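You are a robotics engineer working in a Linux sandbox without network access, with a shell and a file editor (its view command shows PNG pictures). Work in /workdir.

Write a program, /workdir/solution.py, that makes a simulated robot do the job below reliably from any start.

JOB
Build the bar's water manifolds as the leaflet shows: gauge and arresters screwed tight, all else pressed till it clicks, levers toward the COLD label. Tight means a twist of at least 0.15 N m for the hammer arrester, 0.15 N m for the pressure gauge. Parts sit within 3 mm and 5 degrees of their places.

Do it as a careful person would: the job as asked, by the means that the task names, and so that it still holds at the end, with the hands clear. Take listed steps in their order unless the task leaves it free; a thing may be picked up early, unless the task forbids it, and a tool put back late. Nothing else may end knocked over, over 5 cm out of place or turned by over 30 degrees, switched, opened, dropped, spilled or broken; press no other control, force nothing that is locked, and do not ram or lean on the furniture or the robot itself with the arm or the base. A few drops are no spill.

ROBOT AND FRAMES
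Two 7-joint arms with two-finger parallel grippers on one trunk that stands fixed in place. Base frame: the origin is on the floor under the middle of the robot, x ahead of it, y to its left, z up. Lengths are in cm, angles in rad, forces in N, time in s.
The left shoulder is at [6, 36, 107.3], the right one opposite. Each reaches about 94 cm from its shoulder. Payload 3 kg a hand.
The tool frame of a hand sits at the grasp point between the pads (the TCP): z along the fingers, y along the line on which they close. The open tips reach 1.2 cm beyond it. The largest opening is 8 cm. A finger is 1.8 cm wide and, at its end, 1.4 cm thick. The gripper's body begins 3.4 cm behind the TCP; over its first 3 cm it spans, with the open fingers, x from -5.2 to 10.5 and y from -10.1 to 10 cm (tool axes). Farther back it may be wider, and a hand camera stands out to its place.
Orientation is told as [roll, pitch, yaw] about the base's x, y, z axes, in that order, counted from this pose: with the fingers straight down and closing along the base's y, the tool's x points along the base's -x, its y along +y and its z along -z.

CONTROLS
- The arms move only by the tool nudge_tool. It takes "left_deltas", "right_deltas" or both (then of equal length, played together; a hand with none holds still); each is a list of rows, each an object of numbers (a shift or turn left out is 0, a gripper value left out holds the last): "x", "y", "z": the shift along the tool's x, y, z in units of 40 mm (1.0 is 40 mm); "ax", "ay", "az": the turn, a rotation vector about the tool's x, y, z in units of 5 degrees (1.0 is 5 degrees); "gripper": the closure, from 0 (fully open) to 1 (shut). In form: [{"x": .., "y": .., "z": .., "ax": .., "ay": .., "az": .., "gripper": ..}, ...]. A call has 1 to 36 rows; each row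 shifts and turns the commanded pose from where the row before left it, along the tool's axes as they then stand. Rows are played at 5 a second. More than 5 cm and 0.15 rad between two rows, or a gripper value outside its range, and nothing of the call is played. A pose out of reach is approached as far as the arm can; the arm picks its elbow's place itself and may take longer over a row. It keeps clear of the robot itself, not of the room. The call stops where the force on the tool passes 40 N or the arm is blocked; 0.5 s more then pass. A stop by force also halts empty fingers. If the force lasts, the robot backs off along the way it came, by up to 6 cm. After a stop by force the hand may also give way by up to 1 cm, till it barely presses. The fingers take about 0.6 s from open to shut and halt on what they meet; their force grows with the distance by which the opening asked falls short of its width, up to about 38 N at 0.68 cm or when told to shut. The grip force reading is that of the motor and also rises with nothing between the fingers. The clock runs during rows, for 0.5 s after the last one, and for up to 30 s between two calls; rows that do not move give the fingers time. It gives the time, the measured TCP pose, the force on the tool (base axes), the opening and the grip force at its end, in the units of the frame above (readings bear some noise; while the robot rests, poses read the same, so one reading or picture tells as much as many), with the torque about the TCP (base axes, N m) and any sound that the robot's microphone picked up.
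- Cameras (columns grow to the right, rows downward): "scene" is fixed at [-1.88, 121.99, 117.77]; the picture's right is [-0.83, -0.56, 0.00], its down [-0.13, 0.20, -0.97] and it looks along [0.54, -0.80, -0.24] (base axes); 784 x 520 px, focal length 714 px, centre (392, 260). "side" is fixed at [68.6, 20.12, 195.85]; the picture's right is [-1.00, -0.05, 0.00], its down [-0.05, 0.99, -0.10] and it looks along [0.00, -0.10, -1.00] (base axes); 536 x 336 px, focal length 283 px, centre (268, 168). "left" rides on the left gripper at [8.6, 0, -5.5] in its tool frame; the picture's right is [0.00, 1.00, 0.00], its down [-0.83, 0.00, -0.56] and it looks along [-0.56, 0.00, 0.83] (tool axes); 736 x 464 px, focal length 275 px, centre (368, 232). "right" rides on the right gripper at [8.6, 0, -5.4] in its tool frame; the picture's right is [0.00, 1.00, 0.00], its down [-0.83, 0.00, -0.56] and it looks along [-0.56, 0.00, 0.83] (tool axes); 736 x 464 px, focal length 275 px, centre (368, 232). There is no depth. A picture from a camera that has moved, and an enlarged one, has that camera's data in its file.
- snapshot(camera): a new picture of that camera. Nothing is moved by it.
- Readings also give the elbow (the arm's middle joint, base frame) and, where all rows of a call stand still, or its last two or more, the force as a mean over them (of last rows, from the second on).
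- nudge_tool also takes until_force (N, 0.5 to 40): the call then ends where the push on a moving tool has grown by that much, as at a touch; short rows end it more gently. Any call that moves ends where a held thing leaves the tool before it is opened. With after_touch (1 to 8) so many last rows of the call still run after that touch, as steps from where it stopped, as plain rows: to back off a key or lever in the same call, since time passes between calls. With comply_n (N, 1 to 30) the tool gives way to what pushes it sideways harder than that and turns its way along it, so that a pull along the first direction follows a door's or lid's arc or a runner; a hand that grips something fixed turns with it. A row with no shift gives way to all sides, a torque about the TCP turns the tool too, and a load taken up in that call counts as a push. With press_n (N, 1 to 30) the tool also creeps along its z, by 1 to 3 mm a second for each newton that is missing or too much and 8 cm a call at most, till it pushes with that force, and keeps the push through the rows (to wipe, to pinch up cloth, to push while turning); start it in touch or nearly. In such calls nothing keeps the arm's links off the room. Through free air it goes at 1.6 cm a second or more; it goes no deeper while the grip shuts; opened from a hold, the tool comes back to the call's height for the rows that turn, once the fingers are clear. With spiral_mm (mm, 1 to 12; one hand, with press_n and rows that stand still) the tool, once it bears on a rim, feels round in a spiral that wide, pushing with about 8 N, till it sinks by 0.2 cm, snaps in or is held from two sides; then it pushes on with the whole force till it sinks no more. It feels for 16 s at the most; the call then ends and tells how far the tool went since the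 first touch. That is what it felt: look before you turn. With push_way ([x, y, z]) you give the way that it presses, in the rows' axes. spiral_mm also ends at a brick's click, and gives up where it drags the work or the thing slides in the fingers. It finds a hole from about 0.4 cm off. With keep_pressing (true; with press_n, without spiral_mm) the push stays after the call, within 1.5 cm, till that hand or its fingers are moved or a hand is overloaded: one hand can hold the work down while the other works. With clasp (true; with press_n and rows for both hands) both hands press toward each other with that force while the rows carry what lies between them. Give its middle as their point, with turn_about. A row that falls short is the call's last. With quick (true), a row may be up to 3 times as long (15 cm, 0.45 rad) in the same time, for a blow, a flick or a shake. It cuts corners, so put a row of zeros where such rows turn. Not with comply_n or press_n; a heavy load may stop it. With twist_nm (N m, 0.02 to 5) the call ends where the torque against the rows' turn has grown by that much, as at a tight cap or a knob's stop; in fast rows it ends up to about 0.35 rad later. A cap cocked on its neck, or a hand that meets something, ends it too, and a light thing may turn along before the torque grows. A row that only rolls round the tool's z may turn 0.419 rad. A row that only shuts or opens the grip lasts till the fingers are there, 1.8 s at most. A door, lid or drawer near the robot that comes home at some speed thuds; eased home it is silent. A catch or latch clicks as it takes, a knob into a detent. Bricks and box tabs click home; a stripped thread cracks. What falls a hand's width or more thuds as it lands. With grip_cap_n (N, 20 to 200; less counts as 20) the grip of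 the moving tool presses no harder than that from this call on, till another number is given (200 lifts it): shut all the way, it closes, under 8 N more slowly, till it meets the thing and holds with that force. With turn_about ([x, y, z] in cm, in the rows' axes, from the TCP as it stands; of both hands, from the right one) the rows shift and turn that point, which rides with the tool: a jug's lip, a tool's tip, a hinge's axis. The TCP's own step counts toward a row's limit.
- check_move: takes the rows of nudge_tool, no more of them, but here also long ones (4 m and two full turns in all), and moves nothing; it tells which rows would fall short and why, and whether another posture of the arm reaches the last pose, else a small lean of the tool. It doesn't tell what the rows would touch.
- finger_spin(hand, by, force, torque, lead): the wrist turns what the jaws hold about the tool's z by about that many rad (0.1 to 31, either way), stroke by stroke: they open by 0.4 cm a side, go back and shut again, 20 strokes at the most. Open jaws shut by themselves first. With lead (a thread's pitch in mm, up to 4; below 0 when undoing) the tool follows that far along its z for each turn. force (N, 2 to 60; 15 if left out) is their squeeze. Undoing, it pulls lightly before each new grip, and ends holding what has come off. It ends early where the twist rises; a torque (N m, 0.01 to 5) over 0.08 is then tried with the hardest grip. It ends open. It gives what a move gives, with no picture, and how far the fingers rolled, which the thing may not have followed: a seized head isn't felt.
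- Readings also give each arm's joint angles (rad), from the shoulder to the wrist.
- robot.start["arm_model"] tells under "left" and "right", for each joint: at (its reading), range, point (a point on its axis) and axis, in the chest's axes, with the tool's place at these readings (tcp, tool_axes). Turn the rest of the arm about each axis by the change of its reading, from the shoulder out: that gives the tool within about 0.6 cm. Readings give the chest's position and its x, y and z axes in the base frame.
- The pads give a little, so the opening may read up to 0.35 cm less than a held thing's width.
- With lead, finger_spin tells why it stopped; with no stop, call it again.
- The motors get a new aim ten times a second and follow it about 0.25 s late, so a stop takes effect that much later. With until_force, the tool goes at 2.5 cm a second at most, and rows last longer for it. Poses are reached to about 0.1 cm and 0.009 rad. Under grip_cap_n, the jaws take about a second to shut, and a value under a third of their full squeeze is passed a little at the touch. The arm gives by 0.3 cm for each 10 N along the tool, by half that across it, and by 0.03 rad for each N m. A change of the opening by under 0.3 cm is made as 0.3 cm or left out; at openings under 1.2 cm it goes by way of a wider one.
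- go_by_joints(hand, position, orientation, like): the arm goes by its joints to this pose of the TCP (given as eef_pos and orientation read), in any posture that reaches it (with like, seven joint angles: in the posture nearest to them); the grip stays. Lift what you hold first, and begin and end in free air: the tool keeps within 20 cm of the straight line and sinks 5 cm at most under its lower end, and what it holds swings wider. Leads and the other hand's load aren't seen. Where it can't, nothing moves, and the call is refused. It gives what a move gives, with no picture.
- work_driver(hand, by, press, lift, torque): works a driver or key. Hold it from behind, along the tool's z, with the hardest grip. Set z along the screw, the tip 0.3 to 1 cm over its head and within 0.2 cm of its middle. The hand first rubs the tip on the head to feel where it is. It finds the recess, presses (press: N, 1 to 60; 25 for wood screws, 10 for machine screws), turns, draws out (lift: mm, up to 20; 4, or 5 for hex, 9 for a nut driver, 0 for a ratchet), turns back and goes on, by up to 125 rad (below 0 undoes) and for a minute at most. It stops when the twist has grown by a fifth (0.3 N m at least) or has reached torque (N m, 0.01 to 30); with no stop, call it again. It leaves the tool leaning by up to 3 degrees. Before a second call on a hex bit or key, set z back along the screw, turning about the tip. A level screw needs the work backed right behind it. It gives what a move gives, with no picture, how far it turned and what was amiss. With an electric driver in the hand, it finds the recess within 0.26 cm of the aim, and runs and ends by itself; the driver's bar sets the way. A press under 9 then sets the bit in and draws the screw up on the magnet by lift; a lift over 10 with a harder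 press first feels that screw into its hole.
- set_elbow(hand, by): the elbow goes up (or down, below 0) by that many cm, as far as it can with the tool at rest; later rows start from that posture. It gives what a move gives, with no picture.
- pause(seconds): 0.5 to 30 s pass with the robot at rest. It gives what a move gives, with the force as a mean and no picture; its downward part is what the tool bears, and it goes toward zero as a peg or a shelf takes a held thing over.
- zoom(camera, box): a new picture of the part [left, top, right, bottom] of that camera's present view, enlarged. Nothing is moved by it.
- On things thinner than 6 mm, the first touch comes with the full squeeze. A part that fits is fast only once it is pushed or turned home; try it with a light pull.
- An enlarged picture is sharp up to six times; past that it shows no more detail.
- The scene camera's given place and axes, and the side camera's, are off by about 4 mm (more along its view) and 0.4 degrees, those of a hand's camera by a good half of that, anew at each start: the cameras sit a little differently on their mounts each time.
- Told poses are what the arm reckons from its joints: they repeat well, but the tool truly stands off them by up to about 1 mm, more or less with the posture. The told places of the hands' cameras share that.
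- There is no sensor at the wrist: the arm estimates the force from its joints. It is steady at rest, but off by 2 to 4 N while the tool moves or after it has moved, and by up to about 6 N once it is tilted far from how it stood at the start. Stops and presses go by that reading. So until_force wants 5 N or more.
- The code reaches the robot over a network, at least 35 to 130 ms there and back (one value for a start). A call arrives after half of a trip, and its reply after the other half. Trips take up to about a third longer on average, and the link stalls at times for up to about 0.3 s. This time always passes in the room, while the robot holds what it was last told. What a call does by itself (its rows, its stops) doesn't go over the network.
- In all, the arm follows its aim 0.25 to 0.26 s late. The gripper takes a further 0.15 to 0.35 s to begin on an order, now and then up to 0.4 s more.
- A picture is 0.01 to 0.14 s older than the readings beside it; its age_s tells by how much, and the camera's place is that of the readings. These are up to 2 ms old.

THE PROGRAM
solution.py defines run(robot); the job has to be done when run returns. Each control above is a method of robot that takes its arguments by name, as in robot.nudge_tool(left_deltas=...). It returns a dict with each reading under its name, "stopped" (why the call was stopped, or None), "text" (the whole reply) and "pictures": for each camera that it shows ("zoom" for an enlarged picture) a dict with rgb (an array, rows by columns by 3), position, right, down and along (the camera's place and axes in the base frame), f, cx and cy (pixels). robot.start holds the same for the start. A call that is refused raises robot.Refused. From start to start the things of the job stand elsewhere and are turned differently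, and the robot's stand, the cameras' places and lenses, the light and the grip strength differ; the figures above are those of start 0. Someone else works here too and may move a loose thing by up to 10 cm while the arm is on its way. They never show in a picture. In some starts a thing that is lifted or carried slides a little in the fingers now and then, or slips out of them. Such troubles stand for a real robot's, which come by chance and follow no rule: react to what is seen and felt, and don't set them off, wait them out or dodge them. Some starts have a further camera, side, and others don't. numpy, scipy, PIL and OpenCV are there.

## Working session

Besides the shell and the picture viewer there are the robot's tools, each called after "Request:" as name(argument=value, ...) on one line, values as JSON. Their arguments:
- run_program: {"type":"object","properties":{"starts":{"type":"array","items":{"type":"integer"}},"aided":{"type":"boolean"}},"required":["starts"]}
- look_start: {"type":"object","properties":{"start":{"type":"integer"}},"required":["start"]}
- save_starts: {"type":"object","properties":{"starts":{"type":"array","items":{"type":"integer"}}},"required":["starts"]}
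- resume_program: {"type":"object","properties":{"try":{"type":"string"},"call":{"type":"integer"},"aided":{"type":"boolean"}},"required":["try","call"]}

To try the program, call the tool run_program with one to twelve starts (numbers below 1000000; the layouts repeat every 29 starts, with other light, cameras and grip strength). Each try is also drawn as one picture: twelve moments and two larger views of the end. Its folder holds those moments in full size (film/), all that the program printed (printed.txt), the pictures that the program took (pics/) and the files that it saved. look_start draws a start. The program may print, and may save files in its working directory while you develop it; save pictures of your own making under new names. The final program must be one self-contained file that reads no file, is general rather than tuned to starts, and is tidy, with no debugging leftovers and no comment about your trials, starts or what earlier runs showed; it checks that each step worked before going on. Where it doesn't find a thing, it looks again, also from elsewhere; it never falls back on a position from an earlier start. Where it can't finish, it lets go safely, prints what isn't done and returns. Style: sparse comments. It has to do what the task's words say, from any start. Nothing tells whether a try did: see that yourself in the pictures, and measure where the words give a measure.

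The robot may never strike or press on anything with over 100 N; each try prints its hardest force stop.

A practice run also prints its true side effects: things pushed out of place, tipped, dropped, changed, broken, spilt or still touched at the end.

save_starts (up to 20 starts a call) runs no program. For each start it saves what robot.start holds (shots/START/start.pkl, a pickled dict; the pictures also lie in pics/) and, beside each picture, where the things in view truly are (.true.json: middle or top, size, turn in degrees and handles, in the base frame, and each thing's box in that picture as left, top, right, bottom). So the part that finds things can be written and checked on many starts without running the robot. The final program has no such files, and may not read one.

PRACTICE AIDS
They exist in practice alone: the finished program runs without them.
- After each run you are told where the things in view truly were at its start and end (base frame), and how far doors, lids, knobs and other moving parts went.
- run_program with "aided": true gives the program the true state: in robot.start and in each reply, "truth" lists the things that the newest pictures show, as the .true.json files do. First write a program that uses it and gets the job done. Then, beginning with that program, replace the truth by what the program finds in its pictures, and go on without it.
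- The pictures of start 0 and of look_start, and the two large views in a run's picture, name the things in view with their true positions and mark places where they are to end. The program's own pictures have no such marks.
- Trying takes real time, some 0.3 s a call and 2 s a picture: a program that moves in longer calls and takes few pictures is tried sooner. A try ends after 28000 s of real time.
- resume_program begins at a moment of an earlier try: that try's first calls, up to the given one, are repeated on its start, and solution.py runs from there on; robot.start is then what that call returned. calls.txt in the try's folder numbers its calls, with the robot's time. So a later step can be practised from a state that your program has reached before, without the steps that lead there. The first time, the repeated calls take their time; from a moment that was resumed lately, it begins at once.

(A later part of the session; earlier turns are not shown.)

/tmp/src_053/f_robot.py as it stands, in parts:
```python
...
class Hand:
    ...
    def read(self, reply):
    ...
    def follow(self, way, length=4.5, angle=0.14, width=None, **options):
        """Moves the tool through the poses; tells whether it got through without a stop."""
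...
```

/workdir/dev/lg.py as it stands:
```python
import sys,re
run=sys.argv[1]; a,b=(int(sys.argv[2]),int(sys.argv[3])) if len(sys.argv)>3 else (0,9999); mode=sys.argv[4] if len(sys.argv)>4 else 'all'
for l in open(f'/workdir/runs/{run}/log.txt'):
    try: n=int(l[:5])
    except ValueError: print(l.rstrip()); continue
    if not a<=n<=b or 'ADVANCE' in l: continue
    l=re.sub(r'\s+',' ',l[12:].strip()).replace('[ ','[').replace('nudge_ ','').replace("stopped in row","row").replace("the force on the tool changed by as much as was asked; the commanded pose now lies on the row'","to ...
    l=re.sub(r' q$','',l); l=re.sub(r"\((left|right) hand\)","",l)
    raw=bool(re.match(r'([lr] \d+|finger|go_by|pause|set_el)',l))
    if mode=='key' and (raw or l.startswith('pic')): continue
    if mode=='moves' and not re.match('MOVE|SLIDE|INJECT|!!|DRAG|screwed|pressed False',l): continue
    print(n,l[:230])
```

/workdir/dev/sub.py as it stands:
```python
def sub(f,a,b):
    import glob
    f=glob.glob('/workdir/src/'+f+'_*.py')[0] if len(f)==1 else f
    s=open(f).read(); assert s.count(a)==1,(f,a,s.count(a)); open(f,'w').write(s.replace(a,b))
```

```bash
cd /workdir; ls; ls src dev | head -80; wc -l solution.py dev/solution_051.py; ls /tmp/src_051 /tmp/src_053; diff -r /tmp/src_051 src
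```

```text
dev
pics
runs
shots
solution.py
src
start0
dev:
__pycache__
area0.npy
area1.npy
area10.npy
area11.npy
area12.npy
area13.npy
area14.npy
area15.npy
area16.npy
area17.npy
area18.npy
area19.npy
area2.npy
area20.npy
area21.npy
area22.npy
area23.npy
area24.npy
area25.npy
area26.npy
area27.npy
area28.npy
area3.npy
area4.npy
area5.npy
area6.npy
area7.npy
area8.npy
area9.npy
base0.py
build.sh
data.py
elbow.py
endchk.py
ent.py
ex.py
exp12.py
exp_body.py
exp_drop.py
exp_head.py
exp_side.txt
found0.pkl
found1.pkl
found10.pkl
found11.pkl
found12.pkl
found13.pkl
found14.pkl
found15.pkl
found16.pkl
found17.pkl
found18.pkl
found19.pkl
found2.pkl
found20.pkl
found21.pkl
found22.pkl
found23.pkl
found24.pkl
found25.pkl
found26.pkl
found27.pkl
found28.pkl
found3.pkl
found4.pkl
found5.pkl
found6.pkl
found7.pkl
found8.pkl
found9.pkl
harvest.py
inhand.py
inject_off.txt
lg.py
lib.py
liftf.py
mont.py
moved.py
  2224 solution.py
  2075 dev/solution_051.py
  4299 total
/tmp/src_051:
a_geo.py
b_arm.py
c_fit.py
d_parts.py
e_find.py
f_robot.py
g_plan.py
h_rig.py
i_job.py

/tmp/src_053:
a_geo.py
b_arm.py
c_fit.py
d_parts.py
e_find.py
f_robot.py
g_plan.py
h_rig.py
i_job.py
diff -r /tmp/src_051/g_plan.py src/g_plan.py
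495,499c495,496
< def path(hand, goal, ground, points, corners=()):
<     """Poses that take the tool (and these points of it) up, and across above everything to over the goal.
< 
<     A load goes more slowly than an empty hand, and no higher than it has to; a manifold on its side may swing down.
<     """
---
> def track(hand, goal, corners, begin, end):
>     """Even poses from the hand's aim by the corners to the goal; the tool turns between these shares of the way."""
501,503c498,500
<     for end, roll in zip(ends, (hand.joints[6], postures(goal[None], hand.shoulder, hand.side)[1][0, 6])):
<         natural = hand.side * roll + heading(end[:3] - hand.shoulder)
<         end[6] = natural + wrap(end[6] - natural)
---
>     for place, roll in zip(ends, (hand.joints[6], postures(goal[None], hand.shoulder, hand.side)[1][0, 6])):
>         natural = hand.side * roll + heading(place[:3] - hand.shoulder)
>         place[6] = natural + wrap(place[6] - natural)
506,507c503,517
<     pace, slope, lowest = (2.5, 1.5, 1.2) if hand.load else (4, 0, 10 if run[-1] > 5 else 3)
<     on_side = max((T @ hand.held)[2, 2] for T in (hand.aim, goal)) < 0.5
---
>     change, pace = ends[1] - ends[0], 2.5 if hand.load else 4
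>     count = int(max(np.hypot(run[-1], change[2]) / pace, np.linalg.norm(change[3:]) / 0.125 / (end - begin))) + 2
>     share, line = np.linspace(0, 1, count), np.linspace(*ends, count)
>     line[:, :2] = np.transpose([np.interp(share * run[-1], run, c) for c in corners.T])
>     line[:, 3:] = ends[0, 3:] + np.outer(np.interp(share, (begin, end), (0, 1)), change[3:])
>     return np.array([pose(v[:3], rot(v[3:6]) @ rot(Z * v[6]) @ DOWN) for v in line])
> 
> 
> def raised(hand, line, ground, points):
>     """The line, lifted so that the arm and these points of the tool pass above everything; and how hard it is to follow.
> 
>     A load goes no higher than it has to; a manifold on its side may swing down.
>     """
>     slope, lowest = (1.5, 1.2) if hand.load else (0, 10 if np.linalg.norm(line[-1, :2, 3] - line[0, :2, 3]) > 5 else 3)
>     on_side = (line[[0, -1]] @ hand.held)[:, 2, 2].max() < 0.5
509,514c519,520
<     change = ends[1] - ends[0]
<     count = int(max(np.hypot(run[-1], change[2]) / pace, np.linalg.norm(change[3:]) / 0.125)) + 2
<     line = np.linspace(*ends, count)
<     line[:, :2] = np.transpose([np.interp(np.linspace(0, run[-1], count), run, c) for c in corners.T])
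<     line = np.array([pose(v[:3], rot(v[3:6]) @ rot(Z * v[6]) @ DOWN) for v in line])
<     ramp = slope * np.maximum(0, np.abs(np.arange(count) - np.arange(count)[:, None]) - 1)
---
>     order = np.arange(len(line))
>     ramp = slope * np.maximum(0, np.abs(order - order[:, None]) - 1)
516c522
<         cost, _, balls = postures(line, hand.shoulder, hand.side)
---
>         cost, joints, balls = postures(line, hand.shoulder, hand.side)
526a533,544
>     folded = np.maximum(0, -joints[:, 5]).max()
>     return line, 3 * folded + np.abs(np.diff(joints[:, 4])).max() + 3 * (cost.max() == np.inf)
> 
> 
> def path(hand, goal, ground, points, corners=()):
>     """Poses that take the tool up, and across to over the goal; it turns where the wrist can best follow."""
>     line, strain = raised(hand, track(hand, goal, corners, 0, 1), ground, points)
>     for share in [(0, 0.6), (0.4, 1), (0, 0.3), (0.7, 1)] * bool(leans(line).any()):
>         if strain > 1:
>             other, harder = raised(hand, track(hand, goal, corners, *share), ground, points)
>             if harder < strain - 0.3:
>                 line, strain = other, harder
diff -r /tmp/src_051/i_job.py src/i_job.py
73,74c73,74
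<         for _ in range(4):
<             self.travel(hand, shifted(goal @ inv(hand.held), Z * height))
---
>         for extra in [4] * (hand.load.family == "manifold") + [0] * 4:  # A manifold may have swung down.
>             self.travel(hand, shifted(goal @ inv(hand.held), Z * (height + extra)))
239a240,243
>                     if hand.load and hand.knocked():
>                         hand.grip(0)
>                         self.check_load(hand)
>                         self.observe(hand)
```

```bash
cd /workdir; python - <<'E'
exec(open('/workdir/dev/sub.py').read())
sub('g', '"""The line, lifted so that the arm and these points of the tool pass above everything; and how hard it is to follow.', '"""The line, lifted so that the arm and these points of the tool clear everything; and how hard it is to follow.')
E
echo /workdir/runs/053_start147/state_82.pkl > dev/resume.txt; cat dev/build.sh; dev/build.sh; awk 'length>120' src/*.py; sed -n 485,575p src/g_plan.py; python dev/lg.py 053_start147 78 100 key | cut -c1-170 | head -50
```

```text
#!/bin/bash
cd /workdir
python - "$1" <<'PY'
import glob,sys
s='\n\n'.join(open(f).read() for f in sorted(glob.glob('src/*.py')))
if sys.argv[1]!='final': s+=open('dev/suffix.py').read()
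open('solution.py','w').write(s); compile(s,'solution.py','exec')
print(len(s.split('\n')),'lines')
PY
2225 lines
    """A tool pose as place, lean (a level rotation vector) and yaw."""
    axis = np.cross(-Z, T[:3, 2])
    lean = axis * np.arccos(np.clip(-T[2, 2], -1, 1)) / (np.linalg.norm(axis) + 1e-9)
    return np.r_[T[:3, 3], lean, heading(-rot(-lean) @ T[:3, 0])]


def leans(tools):
    return np.asarray(tools)[..., 2, 2] > -np.cos(20 * DEG)


def track(hand, goal, corners, begin, end):
    """Even poses from the hand's aim by the corners to the goal; the tool turns between these shares of the way."""
    ends = np.array([spread(hand.aim), spread(goal)])
    for place, roll in zip(ends, (hand.joints[6], postures(goal[None], hand.shoulder, hand.side)[1][0, 6])):
        natural = hand.side * roll + heading(place[:3] - hand.shoulder)
        place[6] = natural + wrap(place[6] - natural)
    corners = np.vstack([ends[0, :2], *corners, ends[1, :2]])
    run = np.r_[0, np.cumsum(np.linalg.norm(np.diff(corners, axis=0), axis=1) + 1e-6)]
    change, pace = ends[1] - ends[0], 2.5 if hand.load else 4
    count = int(max(np.hypot(run[-1], change[2]) / pace, np.linalg.norm(change[3:]) / 0.125 / (end - begin))) + 2
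    share, line = np.linspace(0, 1, count), np.linspace(*ends, count)
    line[:, :2] = np.transpose([np.interp(share * run[-1], run, c) for c in corners.T])
    line[:, 3:] = ends[0, 3:] + np.outer(np.interp(share, (begin, end), (0, 1)), change[3:])
    return np.array([pose(v[:3], rot(v[3:6]) @ rot(Z * v[6]) @ DOWN) for v in line])


def raised(hand, line, ground, points):
    """The line, lifted so that the arm and these points of the tool clear everything; and how hard it is to follow.

    A load goes no higher than it has to; a manifold on its side may swing down.
    """
    slope, lowest = (1.5, 1.2) if hand.load else (0, 10 if np.linalg.norm(line[-1, :2, 3] - line[0, :2, 3]) > 5 else 3)
    on_side = (line[[0, -1]] @ hand.held)[:, 2, 2].max() < 0.5
    margin = 5.5 if hand.load and hand.load.family == "manifold" and on_side else 2
    order = np.arange(len(line))
    ramp = slope * np.maximum(0, np.abs(order - order[:, None]) - 1)
    for _ in range(12):
        cost, joints, balls = postures(line, hand.shoulder, hand.side)
        body = apply_each(line, points)
        top = ground.top(body, 2.5)
        room = (body[..., 2] - np.maximum(top + margin * (top > BENCH), BENCH + lowest)).min(1)
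        room = np.minimum(room, np.where(cost < np.inf, ground.arm_room(balls) - 1.5 - 3.5 * leans(line), 0))
        if room.min() > -0.05 and cost.max() < np.inf:
            break
        line[:, 2, 3] = np.maximum(line[:, 2, 3], (np.where(room < 0, line[:, 2, 3] - room, 0) - ramp).max(1))
        out = (line[:, :3, 3] - hand.shoulder) * (1, 1, 0)
        out = unit(out) * np.sign(np.linalg.norm(out, axis=1) - 58)[:, None]
        line[:, :3, 3] -= out * ndimage.maximum_filter1d((cost == np.inf) * (room.min() > -0.05), 3)[:, None]
    folded = np.maximum(0, -joints[:, 5]).max()
    return line, 3 * folded + np.abs(np.diff(joints[:, 4])).max() + 3 * (cost.max() == np.inf)


def path(hand, goal, ground, points, corners=()):
    """Poses that take the tool up, and across to over the goal; it turns where the wrist can best follow."""
    line, strain = raised(hand, track(hand, goal, corners, 0, 1), ground, points)
    for share in [(0, 0.6), (0.4, 1), (0, 0.3), (0.7, 1)] * bool(leans(line).any()):
        if strain > 1:
            other, harder = raised(hand, track(hand, goal, corners, *share), ground, points)
            if harder < strain - 0.3:
                line, strain = other, harder
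    return [line[0]] * 2 * int(abs(hand.aim[2, 3] - line[0, 2, 3]) > 0.5) + list(line[1:]) + [line[-1]]
80 pressed True height -0.01
82 MOVE left hot manifold [79.05 34.51 75.8 ] -> [54.83 -15.09 74. ] lean 30>60 skew 0 cost 6.7
87 locate hot manifold [1.18] [79.01 34.47 75.8 ] moved [-0.04 -0.04 0. ] 0.1 TRUE [-0.02 0.08 0. ] tilt 90/90
```

```bash
cd /workdir; cat dev/suffix.py | head -170
```

```text
import os, pickle, time, traceback
np.set_printoptions(precision=2, suppress=True, linewidth=200)
_log = open('log.txt', 'w', buffering=1)
_S = {'n': 0, 'clock': 0, 'truth': None, 'pics': 0}
_print = print
def L(*a): _print('%4d %6.1f' % (_S['n'], _S['clock']), *a, file=_log)
def print(*a):
    if isinstance(a[0], Exception) and not isinstance(a[0], Trouble): L(traceback.format_exc()); _print(traceback.format_exc()[-600:])
    L('!!', *a); _S['prints'] = _S.get('prints', 0) + 1
    if _S['prints'] < 10 and not (_INJ and 'slipped' in str(a)) or 'Not done' in str(a) or 'built' in str(a): _print('%d:' % _S['n'], *a)
def _eul(T): return Rotation.from_matrix(T[:3, :3]).as_euler('xyz', degrees=True)
class _Proxy:
    def __init__(s, r): s._r = r; s.start = r.start; s.Refused = r.Refused
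    def __getattr__(s, name):
        def f(**k):
            r = _inject(s._r, k) if name == 'nudge_tool' and _S.get('doom') else None
            if r is None: r = getattr(s._r, name)(**k)
            _S['n'] += 1; _S['clock'] = r.get('clock', _S['clock'])
            if 'truth' in r: _S['truth'] = r['truth']
            if name == 'snapshot': _S['pics'] += 1; L('    pic', _S['pics'], k['camera']); return r
            h = k.get('hand') or ('left' if 'left_deltas' in k else 'right')
            o = {a: (np.round(b, 2).tolist() if a == 'push_way' else b) for a, b in k.items() if 'deltas' not in a and a != 'hand'}
            rows = k.get(h + '_deltas', [])
            L('     ', name[:6], h[0], len(rows), o or '', r[h + '_eef_pos'], 'F', r[h + '_force'], 'w', r[h + '_width'],
              'q', np.array(r[h + '_joint angles']) if len(rows) > 8 or name == 'set_elbow' else '', 'HEARD ' + str(r['heard']) if 'heard' in r else '',
              {a: r[a] for a in r if a.startswith(('fingers', 'strokes', 'the '))} or '', 'STOP ' + r['stopped'][:150] if r['stopped'] else '')
            return r
        return f
_INJ = eval(open('/workdir/dev/inject.txt').read()) if os.path.exists('/workdir/dev/inject.txt') else {}
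def _inject(r, k):
    hand, t = _S['doom']; rows = k.get(hand.name + '_deltas')
    if not hand.load or len(k) > 1: _S['doom'] = None; return
    if not rows: return
    i = int(t / 0.2)
    if i >= len(rows): _S['doom'] = hand, max(0, t - 0.2 * len(rows) - 0.5); return
    _S['doom'] = None; rows = [dict(x) for x in rows[:i + 3]]; rows[i]['gripper'] = max(0, 1 - (hand.girth + 0.9) / 8)
    r.nudge_tool(**{hand.name + '_deltas': rows + [{'x': 0.0}]}); _S['n'] += 1
    out = dict(r.nudge_tool(**{hand.name + '_deltas': [{'gripper': 1.0}]})); out['stopped'] = 'the held thing left the tool (injected)'
    L('INJECT', hand.load.kind, out[hand.name + '_eef_pos']); return out
def _doom(s, r, c, m):
    rng = _S.setdefault('rng', np.random.default_rng(int(abs(s.board.T[0, 3]) * 1000)))
    if m.goal is not None and m.part.family in _INJ and rng.random() < _INJ[m.part.family] and _S.get('dooms', 0) < _INJ.get('most', 8):
        _S['doom'] = m.hand, rng.uniform(*_INJ.get('time', (0.6, 8))); _S['dooms'] = _S.get('dooms', 0) + 1
def _wrap(cls, name, before=None, after=None):
    old = getattr(cls, name)
    def f(self, *a, **k):
        c = before(self, *a, **k) if before else None
        r = old(self, *a, **k)
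        if after: after(self, r, c, *a, **k)
        return r
    setattr(cls, name, f)
def _lean(T): return np.arccos(np.clip(-T[2, 2], -1, 1)) / DEG
def _state(self, step):
    done = {k: [i for i, s in enumerate(SEATS[k]) if not any(s is o for o in v)] for k, v in self.open.items()}
    pickle.dump(dict(things=[(t.kind, t.T, t in self.lost) for t in self.things], done=done, strays=[t in self.strays for t in self.things], area=np.packbits(self.area),
                     hands=[(h.mount, h.camera, h.shoulder) for h in self.hands]), open('state_%d.pkl' % _S['n'], 'wb'))
    L('ADVANCE', step[0], 'cpu %.0f' % time.process_time())
_wrap(Job, 'advance', _state)
_wrap(Job, 'perform', lambda s, m: L('MOVE', m.hand.name, m.part.kind, m.part.middle(), '->', m.goal[:3, 3], 'lean %.0f>%.0f skew %.0f cost %.1f' % (
    _lean(m.grasp), _lean(m.goal @ inv(m.held)), m.grip.skew / DEG, m.cost)))
_wrap(Job, 'take', None, _doom)
_wrap(Job, 'press_on_top', lambda *a: L('   ON TOP'))
_wrap(Job, 'slide', lambda s, m: L('SLIDE', m.hand.name, m.part.kind, m.part.middle(), 'by', (m.goal - m.part.T)[:2, 3], 'w %.1f lean %.0f' % (m.grip.width, _lean(m.grasp))))
_wrap(Job, 'drag', lambda s, v: L('DRAG', v))
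_wrap(Job, 'lower', None, lambda s, r, c, *a: L('   lower: height %.2f' % r))
_wrap(Job, 'enter', None, lambda s, r, c, h, g: L('   entered: height %.2f' % s.height(h, r), 'off', (h.pose @ h.held)[:2, 3] - r[:2, 3]))
_wrap(Job, 'press', None, lambda s, r, c, h, g: L('   pressed', 'snap' in h.heard, 'height %.2f' % s.height(h, g)))
_wrap(Job, 'screw', None, lambda s, r, c, h: L('   screwed', r, 'height %.2f' % ((h.pose @ h.held)[2, 3] - 80.4)))
_settle = settle
def settle(*a, **k):
    r = _settle(*a, **k); _S.setdefault('scores', []).append(round(float(r[1]), 2)); return r
_fit = fit
def fit(*a, **k):
    r = _fit(*a, **k); _S.setdefault('fits', []).append('%.2fx%d' % r[1:]); return r
def _b(s, *a): _S['scores'] = []
def _lb(s, t, *a): _b(s); return t.T
_wrap(Rig, 'locate', _lb, lambda s, r, c, t, *a: L('   locate', t.kind, _S['scores'], 'LOST' if t in s.lost else 'STRAY' if t in s.strays else '', t.middle(), 'moved', t.T[:3, 3] - c[:3, 3], '%.1f' % (gap(c, t.T)[1] / DEG), _tr(t)))
def _tr(t):
    if not _S['truth']: return ''
    T = _S['truth']['things'] if isinstance(_S['truth'], dict) else _S['truth']
    c = apply(t.T, (surface(t.kind)[0].min(0) + surface(t.kind)[0].max(0)) / 2)
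    o = [x for x in T if t.family in x['name'].split()[-1] and 'centre' in x]
    if not o: return 'TRUE none'
    x = min(o, key=lambda x: np.linalg.norm(c - x['centre']))
    return 'TRUE %s tilt %s/%.0f' % (np.array(x['centre']) - c, x.get('tilt'), np.arccos(np.clip(t.T[2, 2], -1, 1)) / DEG)
def _mb(s, h, v):
    _S['fits'] = []; _S.setdefault('meas', []).append(dict(pic=_S['pics'], n=_S['n'], kind=h.load.kind, pose=h.pose, held=h.held, width=h.width, mount=h.mount,
        things=[(t.kind, t.T) for t in s.things], truth=_S['truth']))
    pickle.dump(_S['meas'], open('meas.pkl', 'wb')); return h.held
def _ma(s, r, c, h, v):
    D = h.held @ inv(c); L('   in hand', ' '.join(_S['fits']), D[:3, 3], rotvec(D[:3, :3]) / DEG, _tr(h.load.at(h.pose @ h.held)))
_wrap(Rig, 'measure', _mb, _ma)
_wrap(Rig, 'find', _b, lambda s, r, c, k, *a: L('   find', k, _S['scores'], [t.middle().round(1).tolist() for t in s.things if t.kind == k]))
def _sa(s, r, c):
    pickle.dump(([(t.kind, t.T) for t in s.things], [h.mount for h in s.hands]), open('found.pkl', 'wb'))
    L('mounts', [(h.mount[:3, 3], rotvec(h.mount[:3, :3]) / DEG) for h in s.hands])
    if os.path.exists('/workdir/dev/survey_only'): raise Trouble('survey only')
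_wrap(Rig, 'survey', None, _sa)
_run = run
def run(robot):
    t0 = time.time(); p = _Proxy(robot)
    if 'arm_model' not in robot.start or robot.start.get('clock', 0) > 1:
        f = open('/workdir/dev/resume.txt').read().strip(); st = pickle.load(open(f, 'rb')); _S['n'] = int(f.split('_')[-1][:-4])
        s0 = pickle.load(open('/workdir/shots/0/start.pkl', 'rb'))
        p.start = {**s0, **robot.start, 'pictures': s0['pictures']}
        def survey(self):
            for h, (m, c, sh) in zip(self.hands, st['hands']): h.mount, h.camera, h.shoulder = m, c, sh
            self.things = [Thing(k, T) for k, T, _ in st['things']]
            self.lost = {t for t, x in zip(self.things, st['things']) if x[2]}
            self.leaflet, self.board, self.rack = (next(t for t in self.things if t.kind == k) for k in ('leaflet', 'board', 'rack'))
            self.area = np.unpackbits(st['area'])[:Ground.SHAPE[0] * Ground.SHAPE[1]].reshape(Ground.SHAPE) > 0
            for k, idx in st['done'].items():
                for i in idx: self.board.add(Thing(k), SEATS[k][i])
                self.open[k] = [s for i, s in enumerate(SEATS[k]) if i not in idx]
        Job.survey = survey
    try:
        _run(p)
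        if 'truth' in robot.start:
            T = {}
            for c in [c for c in ('scene', 'side') if c in robot.start['pictures']]:
                t = robot.snapshot(camera=c)['truth']
                for x in (t['things'] if isinstance(t, dict) else t): T[x['name'], tuple(x['centre'])] = x
            pickle.dump(list(T.values()), open('end.pkl', 'wb'))
    except Exception: L(traceback.format_exc()); _print(traceback.format_exc()[-600:])
    _print('calls', _S['n'], 'clock %.0f real %.0f cpu %.0f' % (_S['clock'], time.time() - t0, time.process_time()))
```

Request:
resume_program(try="053_start147", call=82, aided=true)

```text
start 147: the program ran to its end; ended at 1337 s after 510 calls; force stops 0; side effects: none; picture: runs/056_start147/film.png
truly, at the start (base frame, cm): manifold board middle [67.7, -6.0, 75.3], turned -85.0 degrees; hot manifold middle [78.3, 35.0, 75.8], turned -129.0 degrees; hot valve middle [62.0, 19.1, 75.1], turned 62.0 degrees; pipe stub middle [72.1, -34.1, 79.0], turned -85.0 degrees; hot valve middle [84.3, 1.3, 75.1], turned -130.0 degrees; pipe stub middle [66.7, -40.7, 79.0], turned -85.0 degrees; hot valve middle [48.0, 19.7, 75.1], turned -168.0 degrees; pipe stub middle [73.2, -46.1, 79.0], turned -85.0 degrees; hammer arrester middle [50.1, -25.7, 75.3], turned -29.0 degrees; cold manifold middle [49.4, -5.4, 77.3], turned -92.0 degrees; cold valve middle [72.7, 19.8, 75.1], turned -90.0 degrees; pipe stub middle [66.1, -34.7, 79.0], turned -85.0 degrees; cold valve middle [52.9, 29.5, 75.1], turned -32.0 degrees; pipe stub middle [72.7, -40.1, 79.0], turned -85.0 degrees; cold valve middle [56.7, 37.6, 75.1], turned -76.0 degrees; pipe stub middle [67.2, -46.6, 79.0], turned -85.0 degrees
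truly, at the end (base frame, cm): manifold board middle [67.7, -6.1, 75.3], turned -86.0 degrees; hot manifold middle [71.9, -9.0, 79.1], turned -86.0 degrees; hot valve middle [71.1, -5.8, 83.4], turned -87.0 degrees; pipe stub middle [71.3, -0.3, 88.6], turned -86.0 degrees; hot valve middle [70.7, -0.3, 83.4], turned -87.0 degrees; pipe stub middle [71.7, -5.8, 88.6], turned -87.0 degrees; hot valve middle [71.4, -11.3, 83.4], turned -84.0 degrees; pipe stub middle [72.0, -11.3, 88.6], turned -87.0 degrees; hammer arrester middle [72.5, -17.9, 84.5], turned -54.0 degrees; cold manifold middle [63.7, -6.3, 79.1], turned -86.0 degrees; cold valve middle [62.7, -0.9, 83.4], turned -87.0 degrees; pipe stub middle [63.3, -0.9, 88.6], turned -86.0 degrees; cold valve middle [63.4, -11.9, 83.4], turned -85.0 degrees; pipe stub middle [63.7, -6.3, 88.6], turned -86.0 degrees; cold valve middle [63.1, -6.4, 83.4], turned -86.0 degrees; pipe stub middle [64.1, -11.8, 88.6], turned -86.0 degrees
592: Both manifolds are built.
calls 592 clock 1337 real 900 cpu 29
```

```bash
cd /workdir; python dev/lg.py 056_start147 82 105 all | cut -c1-200 | head -50; echo /workdir/runs/053_start140/state_71.pkl > dev/resume.txt
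```

```text
82 MOVE left hot manifold [79.05 34.51 75.8 ] -> [54.83 -15.09 74. ] lean 30>60 skew 0 cost 6.7
83 r 27 [62.2, -64.07, 106.99] F [-0.3, 0.2, 1.8] w 7.98 q [0.04 0.29 -0.56 1.75 0.17 1.16 -0.57]
84 l 6 [69.18, 47.94, 92.76] F [-1.9, 1.6, -0.5] w 8.01
85 l 6 [75.28, 34.53, 85.73] F [-0.7, 0.6, 0.1] w 8.01
86 l 6 [75.28, 34.61, 80.9] F [-1.3, 1.0, 0.2] w 8.01
87 pic 1 left
87 locate hot manifold [1.11] [78.95 34.52 75.8 ] moved [-0.11 0.03 0. ] 0.2 TRUE [0.04 0.03 0. ] tilt 90/90
88 l 4 [75.05, 34.62, 79.92] F [-0.7, 1.6, 0.7] w 3.08
89 l 9 {uf: 9} [75.08, 34.57, 75.84] F [-0.8, 1.2, 0.3] w 3.08 q [-0.34 0.88 0.4 1.82 0.55 0.12 -1.35]
90 l 1 [75.08, 34.57, 75.85] F [-1.0, 1.1, 1.0] w 1.54
91 l 1 [75.08, 34.59, 76.57] F [-0.5, 0.3, -2.9] w 1.54
92 l 1 [75.08, 34.64, 77.37] F [-0.8, 0.6, -4.3] w 1.54
93 l 8 [68.65, 31.58, 79.17] F [-0.6, 2.0, -3.6] w 1.54
94 l 8 [62.22, 28.56, 80.04] F [-0.5, 1.9, -3.0] w 1.54
95 l 7 [56.51, 25.83, 80.31] F [-0.6, 1.8, -3.0] w 1.54
96 l 7 [54.78, 20.64, 80.91] F [-1.0, 2.2, -3.3] w 1.54
97 set_el l 0 {'by': 2.819776010205686} [54.79, 20.59, 80.88] F [-0.5, 1.8, -3.8] w 1.54 q [-0.4 0.55 0.64 2.57 0.11 -0.35 -0.7 ]
98 l 7 [54.55, 14.24, 81.86] F [0.3, 1.4, -2.9] w 1.54
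99 l 7 [54.22, 8.06, 84.6] F [-1.7, 1.3, -2.8] w 1.54
100 l 7 [53.93, 1.84, 83.4] F [-0.4, -1.2, -5.3] w 1.54
101 l 7 [53.65, -4.46, 84.33] F [-1.2, 0.5, -5.7] w 1.54
102 set_el l 0 {'by': 9.763742714385131} [53.68, -4.45, 84.3] F [-0.9, -0.4, -3.3] w 1.54 q [1.46 0.67 -0.76 2.08 -1.29 0.25 -0.03]
103 l 7 [53.32, -9.83, 85.04] F [-1.1, -2.4, -3.7] w 1.54
104 pic 2 left
104 in hand 0.72x311 [-0.02 -0.05 0.02] [0.08 0.15 0.11] TRUE [-0.08 0.01 -0.09] tilt 0/0
105 l 3 [53.32, -9.67, 81.35] F [-1.0, -1.9, -3.0] w 1.54
```

Request:
resume_program(try="053_start140", call=71, aided=true)

```text
start 140: the program ran to its end; ended at 1543 s after 660 calls; force stops 0; side effects: none; picture: runs/057_start140/film.png
truly, at the start (base frame, cm): manifold board middle [67.6, -2.5, 75.3], turned -85.0 degrees; hot manifold middle [85.1, 40.5, 75.8], turned -98.0 degrees; hot valve middle [54.3, 45.9, 75.1], turned 107.0 degrees; pipe stub middle [78.3, -26.9, 79.0], turned -71.0 degrees; hot valve middle [53.0, 25.4, 75.1], turned -109.0 degrees; pipe stub middle [74.5, -34.5, 79.0], turned -71.0 degrees; hot valve middle [71.6, 43.8, 75.1], turned -65.0 degrees; pipe stub middle [82.1, -38.3, 79.0], turned -71.0 degrees; hammer arrester middle [51.1, -33.6, 75.3], turned 3.0 degrees; cold manifold middle [52.6, -0.3, 77.3], turned -86.0 degrees; cold valve middle [62.0, 32.9, 75.1], turned -56.0 degrees; pipe stub middle [72.6, -28.8, 79.0], turned -71.0 degrees; cold valve middle [48.8, 19.7, 75.1], turned 57.0 degrees; pipe stub middle [80.2, -32.6, 79.0], turned -71.0 degrees; cold valve middle [77.0, 24.0, 75.1], turned -87.0 degrees; pipe stub middle [76.4, -40.2, 79.0], turned -71.0 degrees
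truly, at the end (base frame, cm): manifold board middle [67.6, -2.6, 75.3], turned -86.0 degrees; hot manifold middle [71.8, -5.6, 79.1], turned -86.0 degrees; hot valve middle [70.9, -2.4, 83.4], turned -85.0 degrees; pipe stub middle [71.1, 3.1, 88.6], turned -71.0 degrees; hot valve middle [71.4, -7.9, 83.4], turned -85.0 degrees; pipe stub middle [71.6, -2.3, 88.6], turned -71.0 degrees; hot valve middle [70.5, 3.1, 83.4], turned -85.0 degrees; pipe stub middle [72.0, -7.8, 88.6], turned -70.0 degrees; hammer arrester middle [72.5, -14.5, 84.5], turned -70.0 degrees; cold manifold middle [63.6, -2.9, 79.1], turned -86.0 degrees; cold valve middle [63.0, -3.0, 83.4], turned -85.0 degrees; pipe stub middle [63.2, 2.6, 88.6], turned -71.0 degrees; cold valve middle [62.6, 2.5, 83.4], turned -86.0 degrees; pipe stub middle [63.6, -2.9, 88.6], turned -71.0 degrees; cold valve middle [63.4, -8.4, 83.4], turned -86.0 degrees; pipe stub middle [64.0, -8.4, 88.6], turned -56.0 degrees
112: the left hand did not get there
132: the left hand did not get there
152: the left hand did not get there
172: the left hand did not get there
719: Both manifolds are built.
calls 719 clock 1543 real 1004 cpu 40
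```

```bash
cd /workdir; python dev/lg.py 057_start140 71 200 all | cut -c1-210 | head -120
```

```text
71 MOVE left hot manifold [88.15 35.26 75.8 ] -> [54.83 -19.09 74. ] lean 30>60 skew 0 cost 6.3
72 l 9 [83.1, 37.35, 88.17] F [-2.7, -0.5, 3.3] w 8.0 q [-0.21 0.77 0.22 1.74 0.08 -0.03 -2.73]
73 l 7 [83.65, 36.0, 88.21] F [-2.1, -0.6, 4.4] w 8.0
74 l 7 [84.23, 34.59, 88.22] F [-1.8, -0.1, 3.3] w 8.0
75 l 7 [84.75, 33.44, 88.24] F [-0.9, -0.1, 3.1] w 8.0
76 l 8 [84.78, 33.49, 80.73] F [-2.3, -0.8, 5.1] w 8.0
77 pic 1 left
77 locate hot manifold [1.08] [88.13 35.3 75.8 ] moved [-0.02 0.04 0. ] 0.2 TRUE [0.08 0.06 0. ] tilt 90/90
78 l 4 [84.78, 33.43, 79.79] F [-0.5, -0.1, 3.3] w 3.07
79 l 9 {uf: 9} [84.8, 33.45, 75.82] F [-1.7, -1.4, 4.2] w 3.07 q [0.27 1.1 -0.24 1.38 0.88 0.23 -0.75]
80 l 1 [84.8, 33.45, 75.83] F [-1.6, -1.7, 4.2] w 1.55
81 l 1 [84.85, 33.37, 76.42] F [-0.1, -0.4, -0.7] w 1.55
82 l 1 [84.83, 33.45, 77.28] F [-1.7, -0.5, -0.1] w 1.55
83 l 8 [79.68, 32.26, 80.13] F [-0.8, 0.2, 0.6] w 1.55
84 l 8 [72.98, 30.67, 80.3] F [-0.5, 0.0, 0.9] w 1.55
85 l 8 [67.15, 27.21, 80.28] F [-0.2, 0.9, 0.5] w 1.55
86 l 8 [62.28, 22.27, 84.93] F [-0.6, -1.3, 0.6] w 1.55
87 l 8 [57.47, 17.35, 85.08] F [-0.7, -0.7, 0.3] w 1.55
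88 l 8 [54.74, 11.33, 85.5] F [0.0, 0.2, 0.9] w 1.55
89 l 8 [54.42, 4.5, 85.19] F [-0.2, 0.4, 0.3] w 1.55
90 l 8 [54.08, -2.44, 83.69] F [-1.0, 0.1, 0.0] w 1.55
91 set_el l 0 {'by': 7.422078088540005} [54.06, -2.47, 83.72] F [-0.9, -0.2, 0.2] w 1.55 q [1.12 0.82 -0.16 1.73 1.97 -0.58 -2.4 ]
92 set_el l 0 {'by': 7.422078088540005} [54.06, -2.47, 83.72] F [-0.9, -0.2, 0.3] w 1.55 q [1.12 0.82 -0.16 1.73 1.97 -0.58 -2.4 ]
93 l 7 [53.73, -7.09, 84.36] F [-1.6, -1.3, 0.4] w 1.55
94 set_el l 0 {'by': 14.105187018213272} [53.75, -7.05, 84.35] F [-1.4, -1.3, 0.4] w 1.55 q [1.51 1.14 -0.75 1.38 2.82 -0.58 -3.64]
95 set_el l 0 {'by': 14.105187018213272} [53.75, -7.05, 84.35] F [-1.4, -1.3, 0.4] w 1.55 q [1.51 1.14 -0.75 1.38 2.82 -0.58 -3.64]
96 l 9 [53.64, -7.29, 84.31] F [-2.2, -1.4, 1.8] w 1.55 q [1.52 1.14 -0.74 1.39 2.79 -0.57 -3.66]
97 set_el l 0 {'by': 13.706612329105837} [53.64, -7.3, 84.31] F [-2.2, -1.3, 1.9] w 1.55 q [1.52 1.14 -0.74 1.39 2.79 -0.57 -3.66]
98 set_el l 0 {'by': 13.706612329105837} [53.64, -7.3, 84.31] F [-2.1, -1.4, 1.9] w 1.55 q [1.52 1.14 -0.74 1.39 2.79 -0.57 -3.66]
99 l 5 [53.62, -7.46, 84.27] F [-1.1, -1.9, 1.2] w 1.55
100 set_el l 0 {'by': 13.352026424803881} [53.61, -7.47, 84.27] F [-1.1, -1.9, 1.2] w 1.55 q [1.52 1.15 -0.73 1.39 2.74 -0.57 -3.67]
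101 set_el l 0 {'by': 13.352026424803881} [53.61, -7.46, 84.27] F [-1.1, -1.9, 1.1] w 1.55 q [1.52 1.15 -0.73 1.39 2.74 -0.57 -3.67]
102 l 8 [53.55, -7.55, 84.3] F [-1.1, -2.4, 0.3] w 1.55
103 set_el l 0 {'by': 13.48718640341636} [53.55, -7.56, 84.32] F [-1.1, -2.3, 0.3] w 1.55 q [1.53 1.14 -0.72 1.4 2.71 -0.56 -3.67]
104 set_el l 0 {'by': 13.48718640341636} [53.55, -7.56, 84.31] F [-1.1, -2.3, 0.4] w 1.55 q [1.53 1.14 -0.72 1.4 2.71 -0.56 -3.67]
105 l 3 [53.55, -7.41, 87.55] F [-1.4, -2.0, 1.0] w 1.55
106 l 10 [55.56, -9.42, 110.13] F [-1.2, -1.2, 1.6] w 1.55 q [1.72 0.82 -1.01 1.46 2.59 -0.58 -3.62]
107 l 6 [55.42, -9.62, 107.75] F [-0.8, -2.1, 1.9] w 1.55
108 set_el l 0 {'by': 10.35066134471434} [55.34, -9.67, 107.77] F [-0.3, -1.3, 2.3] w 1.55 q [1.71 0.85 -0.98 1.48 2.55 -0.57 -3.63]
109 set_el l 0 {'by': 10.250661344714345} [55.34, -9.64, 107.72] F [-0.3, -1.2, 2.3] w 1.55 q [1.71 0.85 -0.98 1.48 2.55 -0.57 -3.63]
110 l 10 [55.15, -9.79, 105.84] F [-1.2, -1.1, 4.1] w 1.55 q [1.7 0.87 -0.94 1.49 2.52 -0.57 -3.65]
111 set_el l 0 {'by': 10.283279992046545} [55.16, -9.78, 105.84] F [-1.2, -1.1, 4.1] w 1.55 q [1.7 0.87 -0.94 1.49 2.52 -0.57 -3.65]
112 set_el l 0 {'by': 10.283279992046545} [55.16, -9.78, 105.84] F [-1.2, -1.1, 4.0] w 1.55 q [1.7 0.87 -0.94 1.49 2.52 -0.57 -3.65]
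112 !! the left hand did not get there
113 l 5 [55.14, -9.83, 104.63] F [-1.5, -1.1, 1.9] w 1.55
114 set_el l 0 {'by': 10.686602745882396} [55.06, -9.87, 104.6] F [-1.6, -0.7, 2.1] w 1.55 q [1.7 0.89 -0.93 1.5 2.49 -0.56 -3.65]
115 set_el l 0 {'by': 10.696602745882402} [55.06, -9.87, 104.6] F [-1.6, -0.7, 2.1] w 1.55 q [1.7 0.89 -0.93 1.5 2.49 -0.56 -3.65]
116 l 9 [55.0, -9.93, 103.59] F [-2.0, -1.6, 2.4] w 1.55 q [1.69 0.9 -0.91 1.5 2.47 -0.56 -3.66]
117 set_el l 0 {'by': 12.101229787835152} [54.95, -9.92, 103.58] F [-1.8, -2.4, 1.7] w 1.55 q [1.7 0.9 -0.91 1.51 2.47 -0.56 -3.66]
118 set_el l 0 {'by': 12.101229787835152} [54.95, -9.92, 103.58] F [-1.8, -2.4, 1.8] w 1.55 q [1.7 0.9 -0.91 1.51 2.47 -0.56 -3.66]
119 l 5 [54.89, -9.98, 102.29] F [-1.7, -1.4, 3.7] w 1.55
120 set_el l 0 {'by': 10.496265396380153} [54.88, -9.97, 102.3] F [-1.6, -1.5, 3.7] w 1.55 q [1.69 0.91 -0.89 1.51 2.44 -0.56 -3.66]
121 set_el l 0 {'by': 10.496265396380153} [54.88, -9.97, 102.3] F [-1.6, -1.5, 3.7] w 1.55 q [1.69 0.91 -0.89 1.51 2.44 -0.56 -3.66]
122 l 8 [54.81, -10.03, 101.47] F [-2.4, -1.9, 2.8] w 1.55
123 set_el l 0 {'by': 11.238209178057488} [54.81, -10.02, 101.45] F [-2.4, -1.9, 3.0] w 1.55 q [1.68 0.93 -0.88 1.52 2.42 -0.56 -3.66]
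124 set_el l 0 {'by': 11.238209178057488} [54.81, -10.02, 101.45] F [-2.5, -1.9, 3.0] w 1.55 q [1.68 0.93 -0.88 1.52 2.42 -0.56 -3.66]
125 l 3 [54.71, -9.85, 103.3] F [-1.6, -1.9, 1.5] w 1.55
126 l 3 [54.78, -9.88, 110.26] F [-1.5, -2.1, 1.9] w 1.55
127 l 6 [54.66, -10.06, 107.81] F [-0.6, -2.5, 2.2] w 1.55
128 set_el l 0 {'by': 9.661788015252455} [54.66, -10.05, 107.84] F [-0.4, -2.3, 1.7] w 1.55 q [1.74 0.83 -0.93 1.56 2.31 -0.57 -3.64]
129 set_el l 0 {'by': 9.661788015252455} [54.66, -10.05, 107.84] F [-0.4, -2.4, 1.6] w 1.55 q [1.74 0.83 -0.93 1.56 2.31 -0.57 -3.64]
130 l 10 [54.47, -10.18, 105.94] F [-1.1, -0.9, 2.4] w 1.55 q [1.73 0.86 -0.9 1.57 2.29 -0.57 -3.64]
131 set_el l 0 {'by': 8.909475646124577} [54.5, -10.16, 105.93] F [-0.7, -0.8, 2.6] w 1.55 q [1.73 0.86 -0.9 1.57 2.29 -0.57 -3.64]
132 set_el l 0 {'by': 8.909475646124577} [54.5, -10.16, 105.93] F [-0.8, -0.7, 2.6] w 1.55 q [1.73 0.86 -0.9 1.57 2.29 -0.57 -3.64]
132 !! the left hand did not get there
133 l 5 [54.45, -10.22, 104.7] F [-1.6, -0.8, 3.3] w 1.55
134 set_el l 0 {'by': 9.200260585781564} [54.44, -10.22, 104.68] F [-1.6, -1.1, 3.4] w 1.55 q [1.72 0.87 -0.89 1.57 2.27 -0.57 -3.64]
135 set_el l 0 {'by': 9.200260585781564} [54.44, -10.22, 104.68] F [-1.6, -1.1, 3.4] w 1.55 q [1.72 0.87 -0.89 1.57 2.27 -0.57 -3.64]
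136 l 9 [54.38, -10.28, 103.64] F [-1.2, -2.4, 3.2] w 1.55 q [1.72 0.89 -0.87 1.58 2.26 -0.57 -3.64]
137 set_el l 0 {'by': 9.657850456649697} [54.4, -10.26, 103.65] F [-1.0, -2.4, 3.1] w 1.55 q [1.72 0.89 -0.87 1.58 2.26 -0.57 -3.64]
138 set_el l 0 {'by': 9.657850456649697} [54.4, -10.27, 103.64] F [-1.1, -2.4, 3.1] w 1.55 q [1.72 0.89 -0.87 1.58 2.26 -0.57 -3.64]
139 l 5 [54.35, -10.29, 102.39] F [-0.7, -1.2, 2.7] w 1.55
140 set_el l 0 {'by': 10.085597781943093} [54.34, -10.31, 102.35] F [-1.1, -0.9, 3.5] w 1.55 q [1.71 0.91 -0.85 1.58 2.24 -0.57 -3.64]
141 set_el l 0 {'by': 10.085597781943093} [54.34, -10.31, 102.35] F [-1.1, -0.9, 3.6] w 1.55 q [1.71 0.91 -0.85 1.58 2.24 -0.57 -3.64]
142 l 8 [54.32, -10.38, 101.55] F [-1.8, -2.3, 3.1] w 1.55
143 set_el l 0 {'by': 9.111465420269568} [54.32, -10.35, 101.44] F [-1.8, -2.1, 3.2] w 1.55 q [1.7 0.91 -0.83 1.58 2.24 -0.57 -3.66]
144 set_el l 0 {'by': 9.111465420269568} [54.33, -10.35, 101.44] F [-1.8, -2.1, 3.2] w 1.55 q [1.7 0.91 -0.83 1.58 2.24 -0.57 -3.66]
145 l 3 [54.26, -10.15, 103.42] F [-1.9, -1.8, 1.5] w 1.55
146 l 3 [54.28, -10.24, 110.2] F [-2.5, -1.3, 2.3] w 1.55
147 l 6 [54.21, -10.25, 108.88] F [-1.3, -1.2, 4.0] w 1.55
148 set_el l 0 {'by': 8.675315210945811} [54.21, -10.25, 108.88] F [-1.3, -1.3, 4.0] w 1.55 q [1.77 0.82 -0.93 1.61 2.17 -0.58 -3.64]
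149 set_el l 0 {'by': 8.675315210945811} [54.21, -10.24, 108.88] F [-1.3, -1.2, 4.0] w 1.55 q [1.77 0.82 -0.93 1.61 2.17 -0.58 -3.64]
150 l 10 [54.16, -10.37, 106.75] F [-1.9, -1.7, 2.1] w 1.55 q [1.75 0.85 -0.89 1.62 2.15 -0.58 -3.64]
151 set_el l 0 {'by': 9.574427075857585} [54.14, -10.38, 106.77] F [-1.9, -1.6, 2.3] w 1.55 q [1.75 0.84 -0.89 1.62 2.15 -0.58 -3.64]
152 set_el l 0 {'by': 9.574427075857585} [54.14, -10.38, 106.77] F [-2.0, -1.6, 2.3] w 1.55 q [1.75 0.84 -0.89 1.62 2.15 -0.58 -3.64]
152 !! the left hand did not get there
153 l 5 [54.1, -10.41, 105.51] F [-1.5, -0.7, 2.6] w 1.55
154 set_el l 0 {'by': 10.230616873429014} [54.09, -10.42, 105.51] F [-1.9, -0.5, 2.4] w 1.55 q [1.74 0.85 -0.87 1.62 2.14 -0.57 -3.64]
155 set_el l 0 {'by': 10.230616873429014} [54.09, -10.42, 105.51] F [-1.9, -0.4, 2.4] w 1.55 q [1.74 0.85 -0.87 1.62 2.14 -0.57 -3.64]
156 l 9 [54.0, -10.44, 104.46] F [-1.2, -2.0, 2.6] w 1.55 q [1.74 0.87 -0.86 1.63 2.13 -0.57 -3.64]
157 set_el l 0 {'by': 10.233892861421324} [54.01, -10.43, 104.41] F [-1.3, -2.1, 2.8] w 1.55 q [1.74 0.87 -0.86 1.63 2.13 -0.57 -3.63]
158 set_el l 0 {'by': 10.233892861421324} [54.01, -10.43, 104.42] F [-1.3, -2.0, 2.8] w 1.55 q [1.74 0.87 -0.86 1.63 2.13 -0.57 -3.63]
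159 l 5 [53.96, -10.48, 103.04] F [-2.2, -1.0, 2.7] w 1.55
160 set_el l 0 {'by': 8.031166917341864} [53.98, -10.47, 103.07] F [-2.2, -1.1, 2.6] w 1.55 q [1.72 0.89 -0.84 1.62 2.12 -0.58 -3.64]
161 set_el l 0 {'by': 8.031166917341864} [53.98, -10.47, 103.07] F [-2.1, -1.1, 2.6] w 1.55 q [1.72 0.89 -0.84 1.62 2.12 -0.58 -3.64]
162 l 8 [53.93, -10.49, 102.21] F [-1.3, -2.0, 2.1] w 1.55
163 set_el l 0 {'by': 7.816505943915573} [54.01, -10.49, 102.18] F [-1.5, -1.6, 2.1] w 1.55 q [1.72 0.9 -0.83 1.63 2.11 -0.57 -3.63]
164 set_el l 0 {'by': 7.926505943915572} [54.01, -10.49, 102.18] F [-1.6, -1.6, 2.1] w 1.55 q [1.72 0.9 -0.83 1.63 2.11 -0.57 -3.63]
165 l 3 [53.99, -10.33, 104.02] F [-2.4, -1.5, 2.5] w 1.55
166 l 3 [53.93, -10.32, 110.33] F [-1.8, -1.3, 1.8] w 1.55
167 l 6 [53.92, -10.41, 108.94] F [-2.2, -2.0, 3.6] w 1.55
168 set_el l 0 {'by': 8.213874685246068} [53.93, -10.4, 108.95] F [-2.1, -2.0, 3.6] w 1.55 q [1.79 0.82 -0.93 1.66 2.07 -0.57 -3.63]
169 set_el l 0 {'by': 8.213874685246068} [53.93, -10.4, 108.95] F [-2.1, -2.1, 3.5] w 1.55 q [1.79 0.82 -0.93 1.66 2.07 -0.57 -3.63]
170 l 10 [53.86, -10.4, 106.85] F [-2.5, -1.5, 3.4] w 1.55 q [1.78 0.84 -0.9 1.67 2.06 -0.56 -3.62]
171 set_el l 0 {'by': 7.899592957999332} [53.86, -10.4, 106.84] F [-2.7, -1.6, 3.3] w 1.55 q [1.78 0.84 -0.9 1.67 2.06 -0.56 -3.62]
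172 set_el l 0 {'by': 7.899592957999332} [53.86, -10.4, 106.83] F [-2.7, -1.6, 3.4] w 1.55 q [1.78 0.84 -0.9 1.67 2.06 -0.56 -3.62]
172 !! the left hand did not get there
173 l 36 {uf: 6} [53.83, -10.46, 92.45] F [-2.4, -1.2, 4.2] w 1.55 q [1.83 1.23 -0.93 1.69 2.06 -0.43 -3.26]
174 l 36 {uf: 6} [53.87, -10.46, 82.75] F [-2.1, -2.5, 4.1] w 1.55 q [1.78 1.46 -0.88 1.56 2.1 -0.43 -3.13] STOP row 27 : touchs line, as far along as t
175 l 1 [53.86, -10.46, 82.75] F [-2.5, -2.0, 5.8] w 3.04
176 l 4 [53.88, -10.49, 87.3] F [-2.2, -2.4, 4.8] w 3.04
177 l 3 [53.84, -10.48, 91.3] F [-2.4, -1.5, 4.9] w 3.04
178 l 8 [55.27, -11.68, 110.2] F [-1.5, -1.2, 4.8] w 3.04
179 go_by_ l 0 {'position': [60, 40, 110], 'orientation': [0.0, 0.0, 0.0], 'like': [-0.7264893947575505, -0.049229324530735745, 0.6425772749821013, 2.039737192788819, 0.03243825261190731, 1.141476818806522, -0.
180 l 8 [61.97, 64.01, 107.1] F [-1.1, 0.4, 0.4] w 7.97
181 r 31 [60.13, -10.9, 91.08] F [0.1, -0.3, 0.6] w 7.97 q [0.34 0.35 0.1 2.04 -0.05 0.75 -3.2 ]
182 pic 2 right
183 r 8 [58.62, -11.03, 91.38] F [-1.9, 1.4, -0.5] w 7.97
184 r 8 [57.17, -11.17, 91.74] F [-1.1, 0.6, 0.5] w 7.97
185 r 7 [56.17, -11.39, 91.87] F [-1.2, 1.2, 1.9] w 7.97
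```

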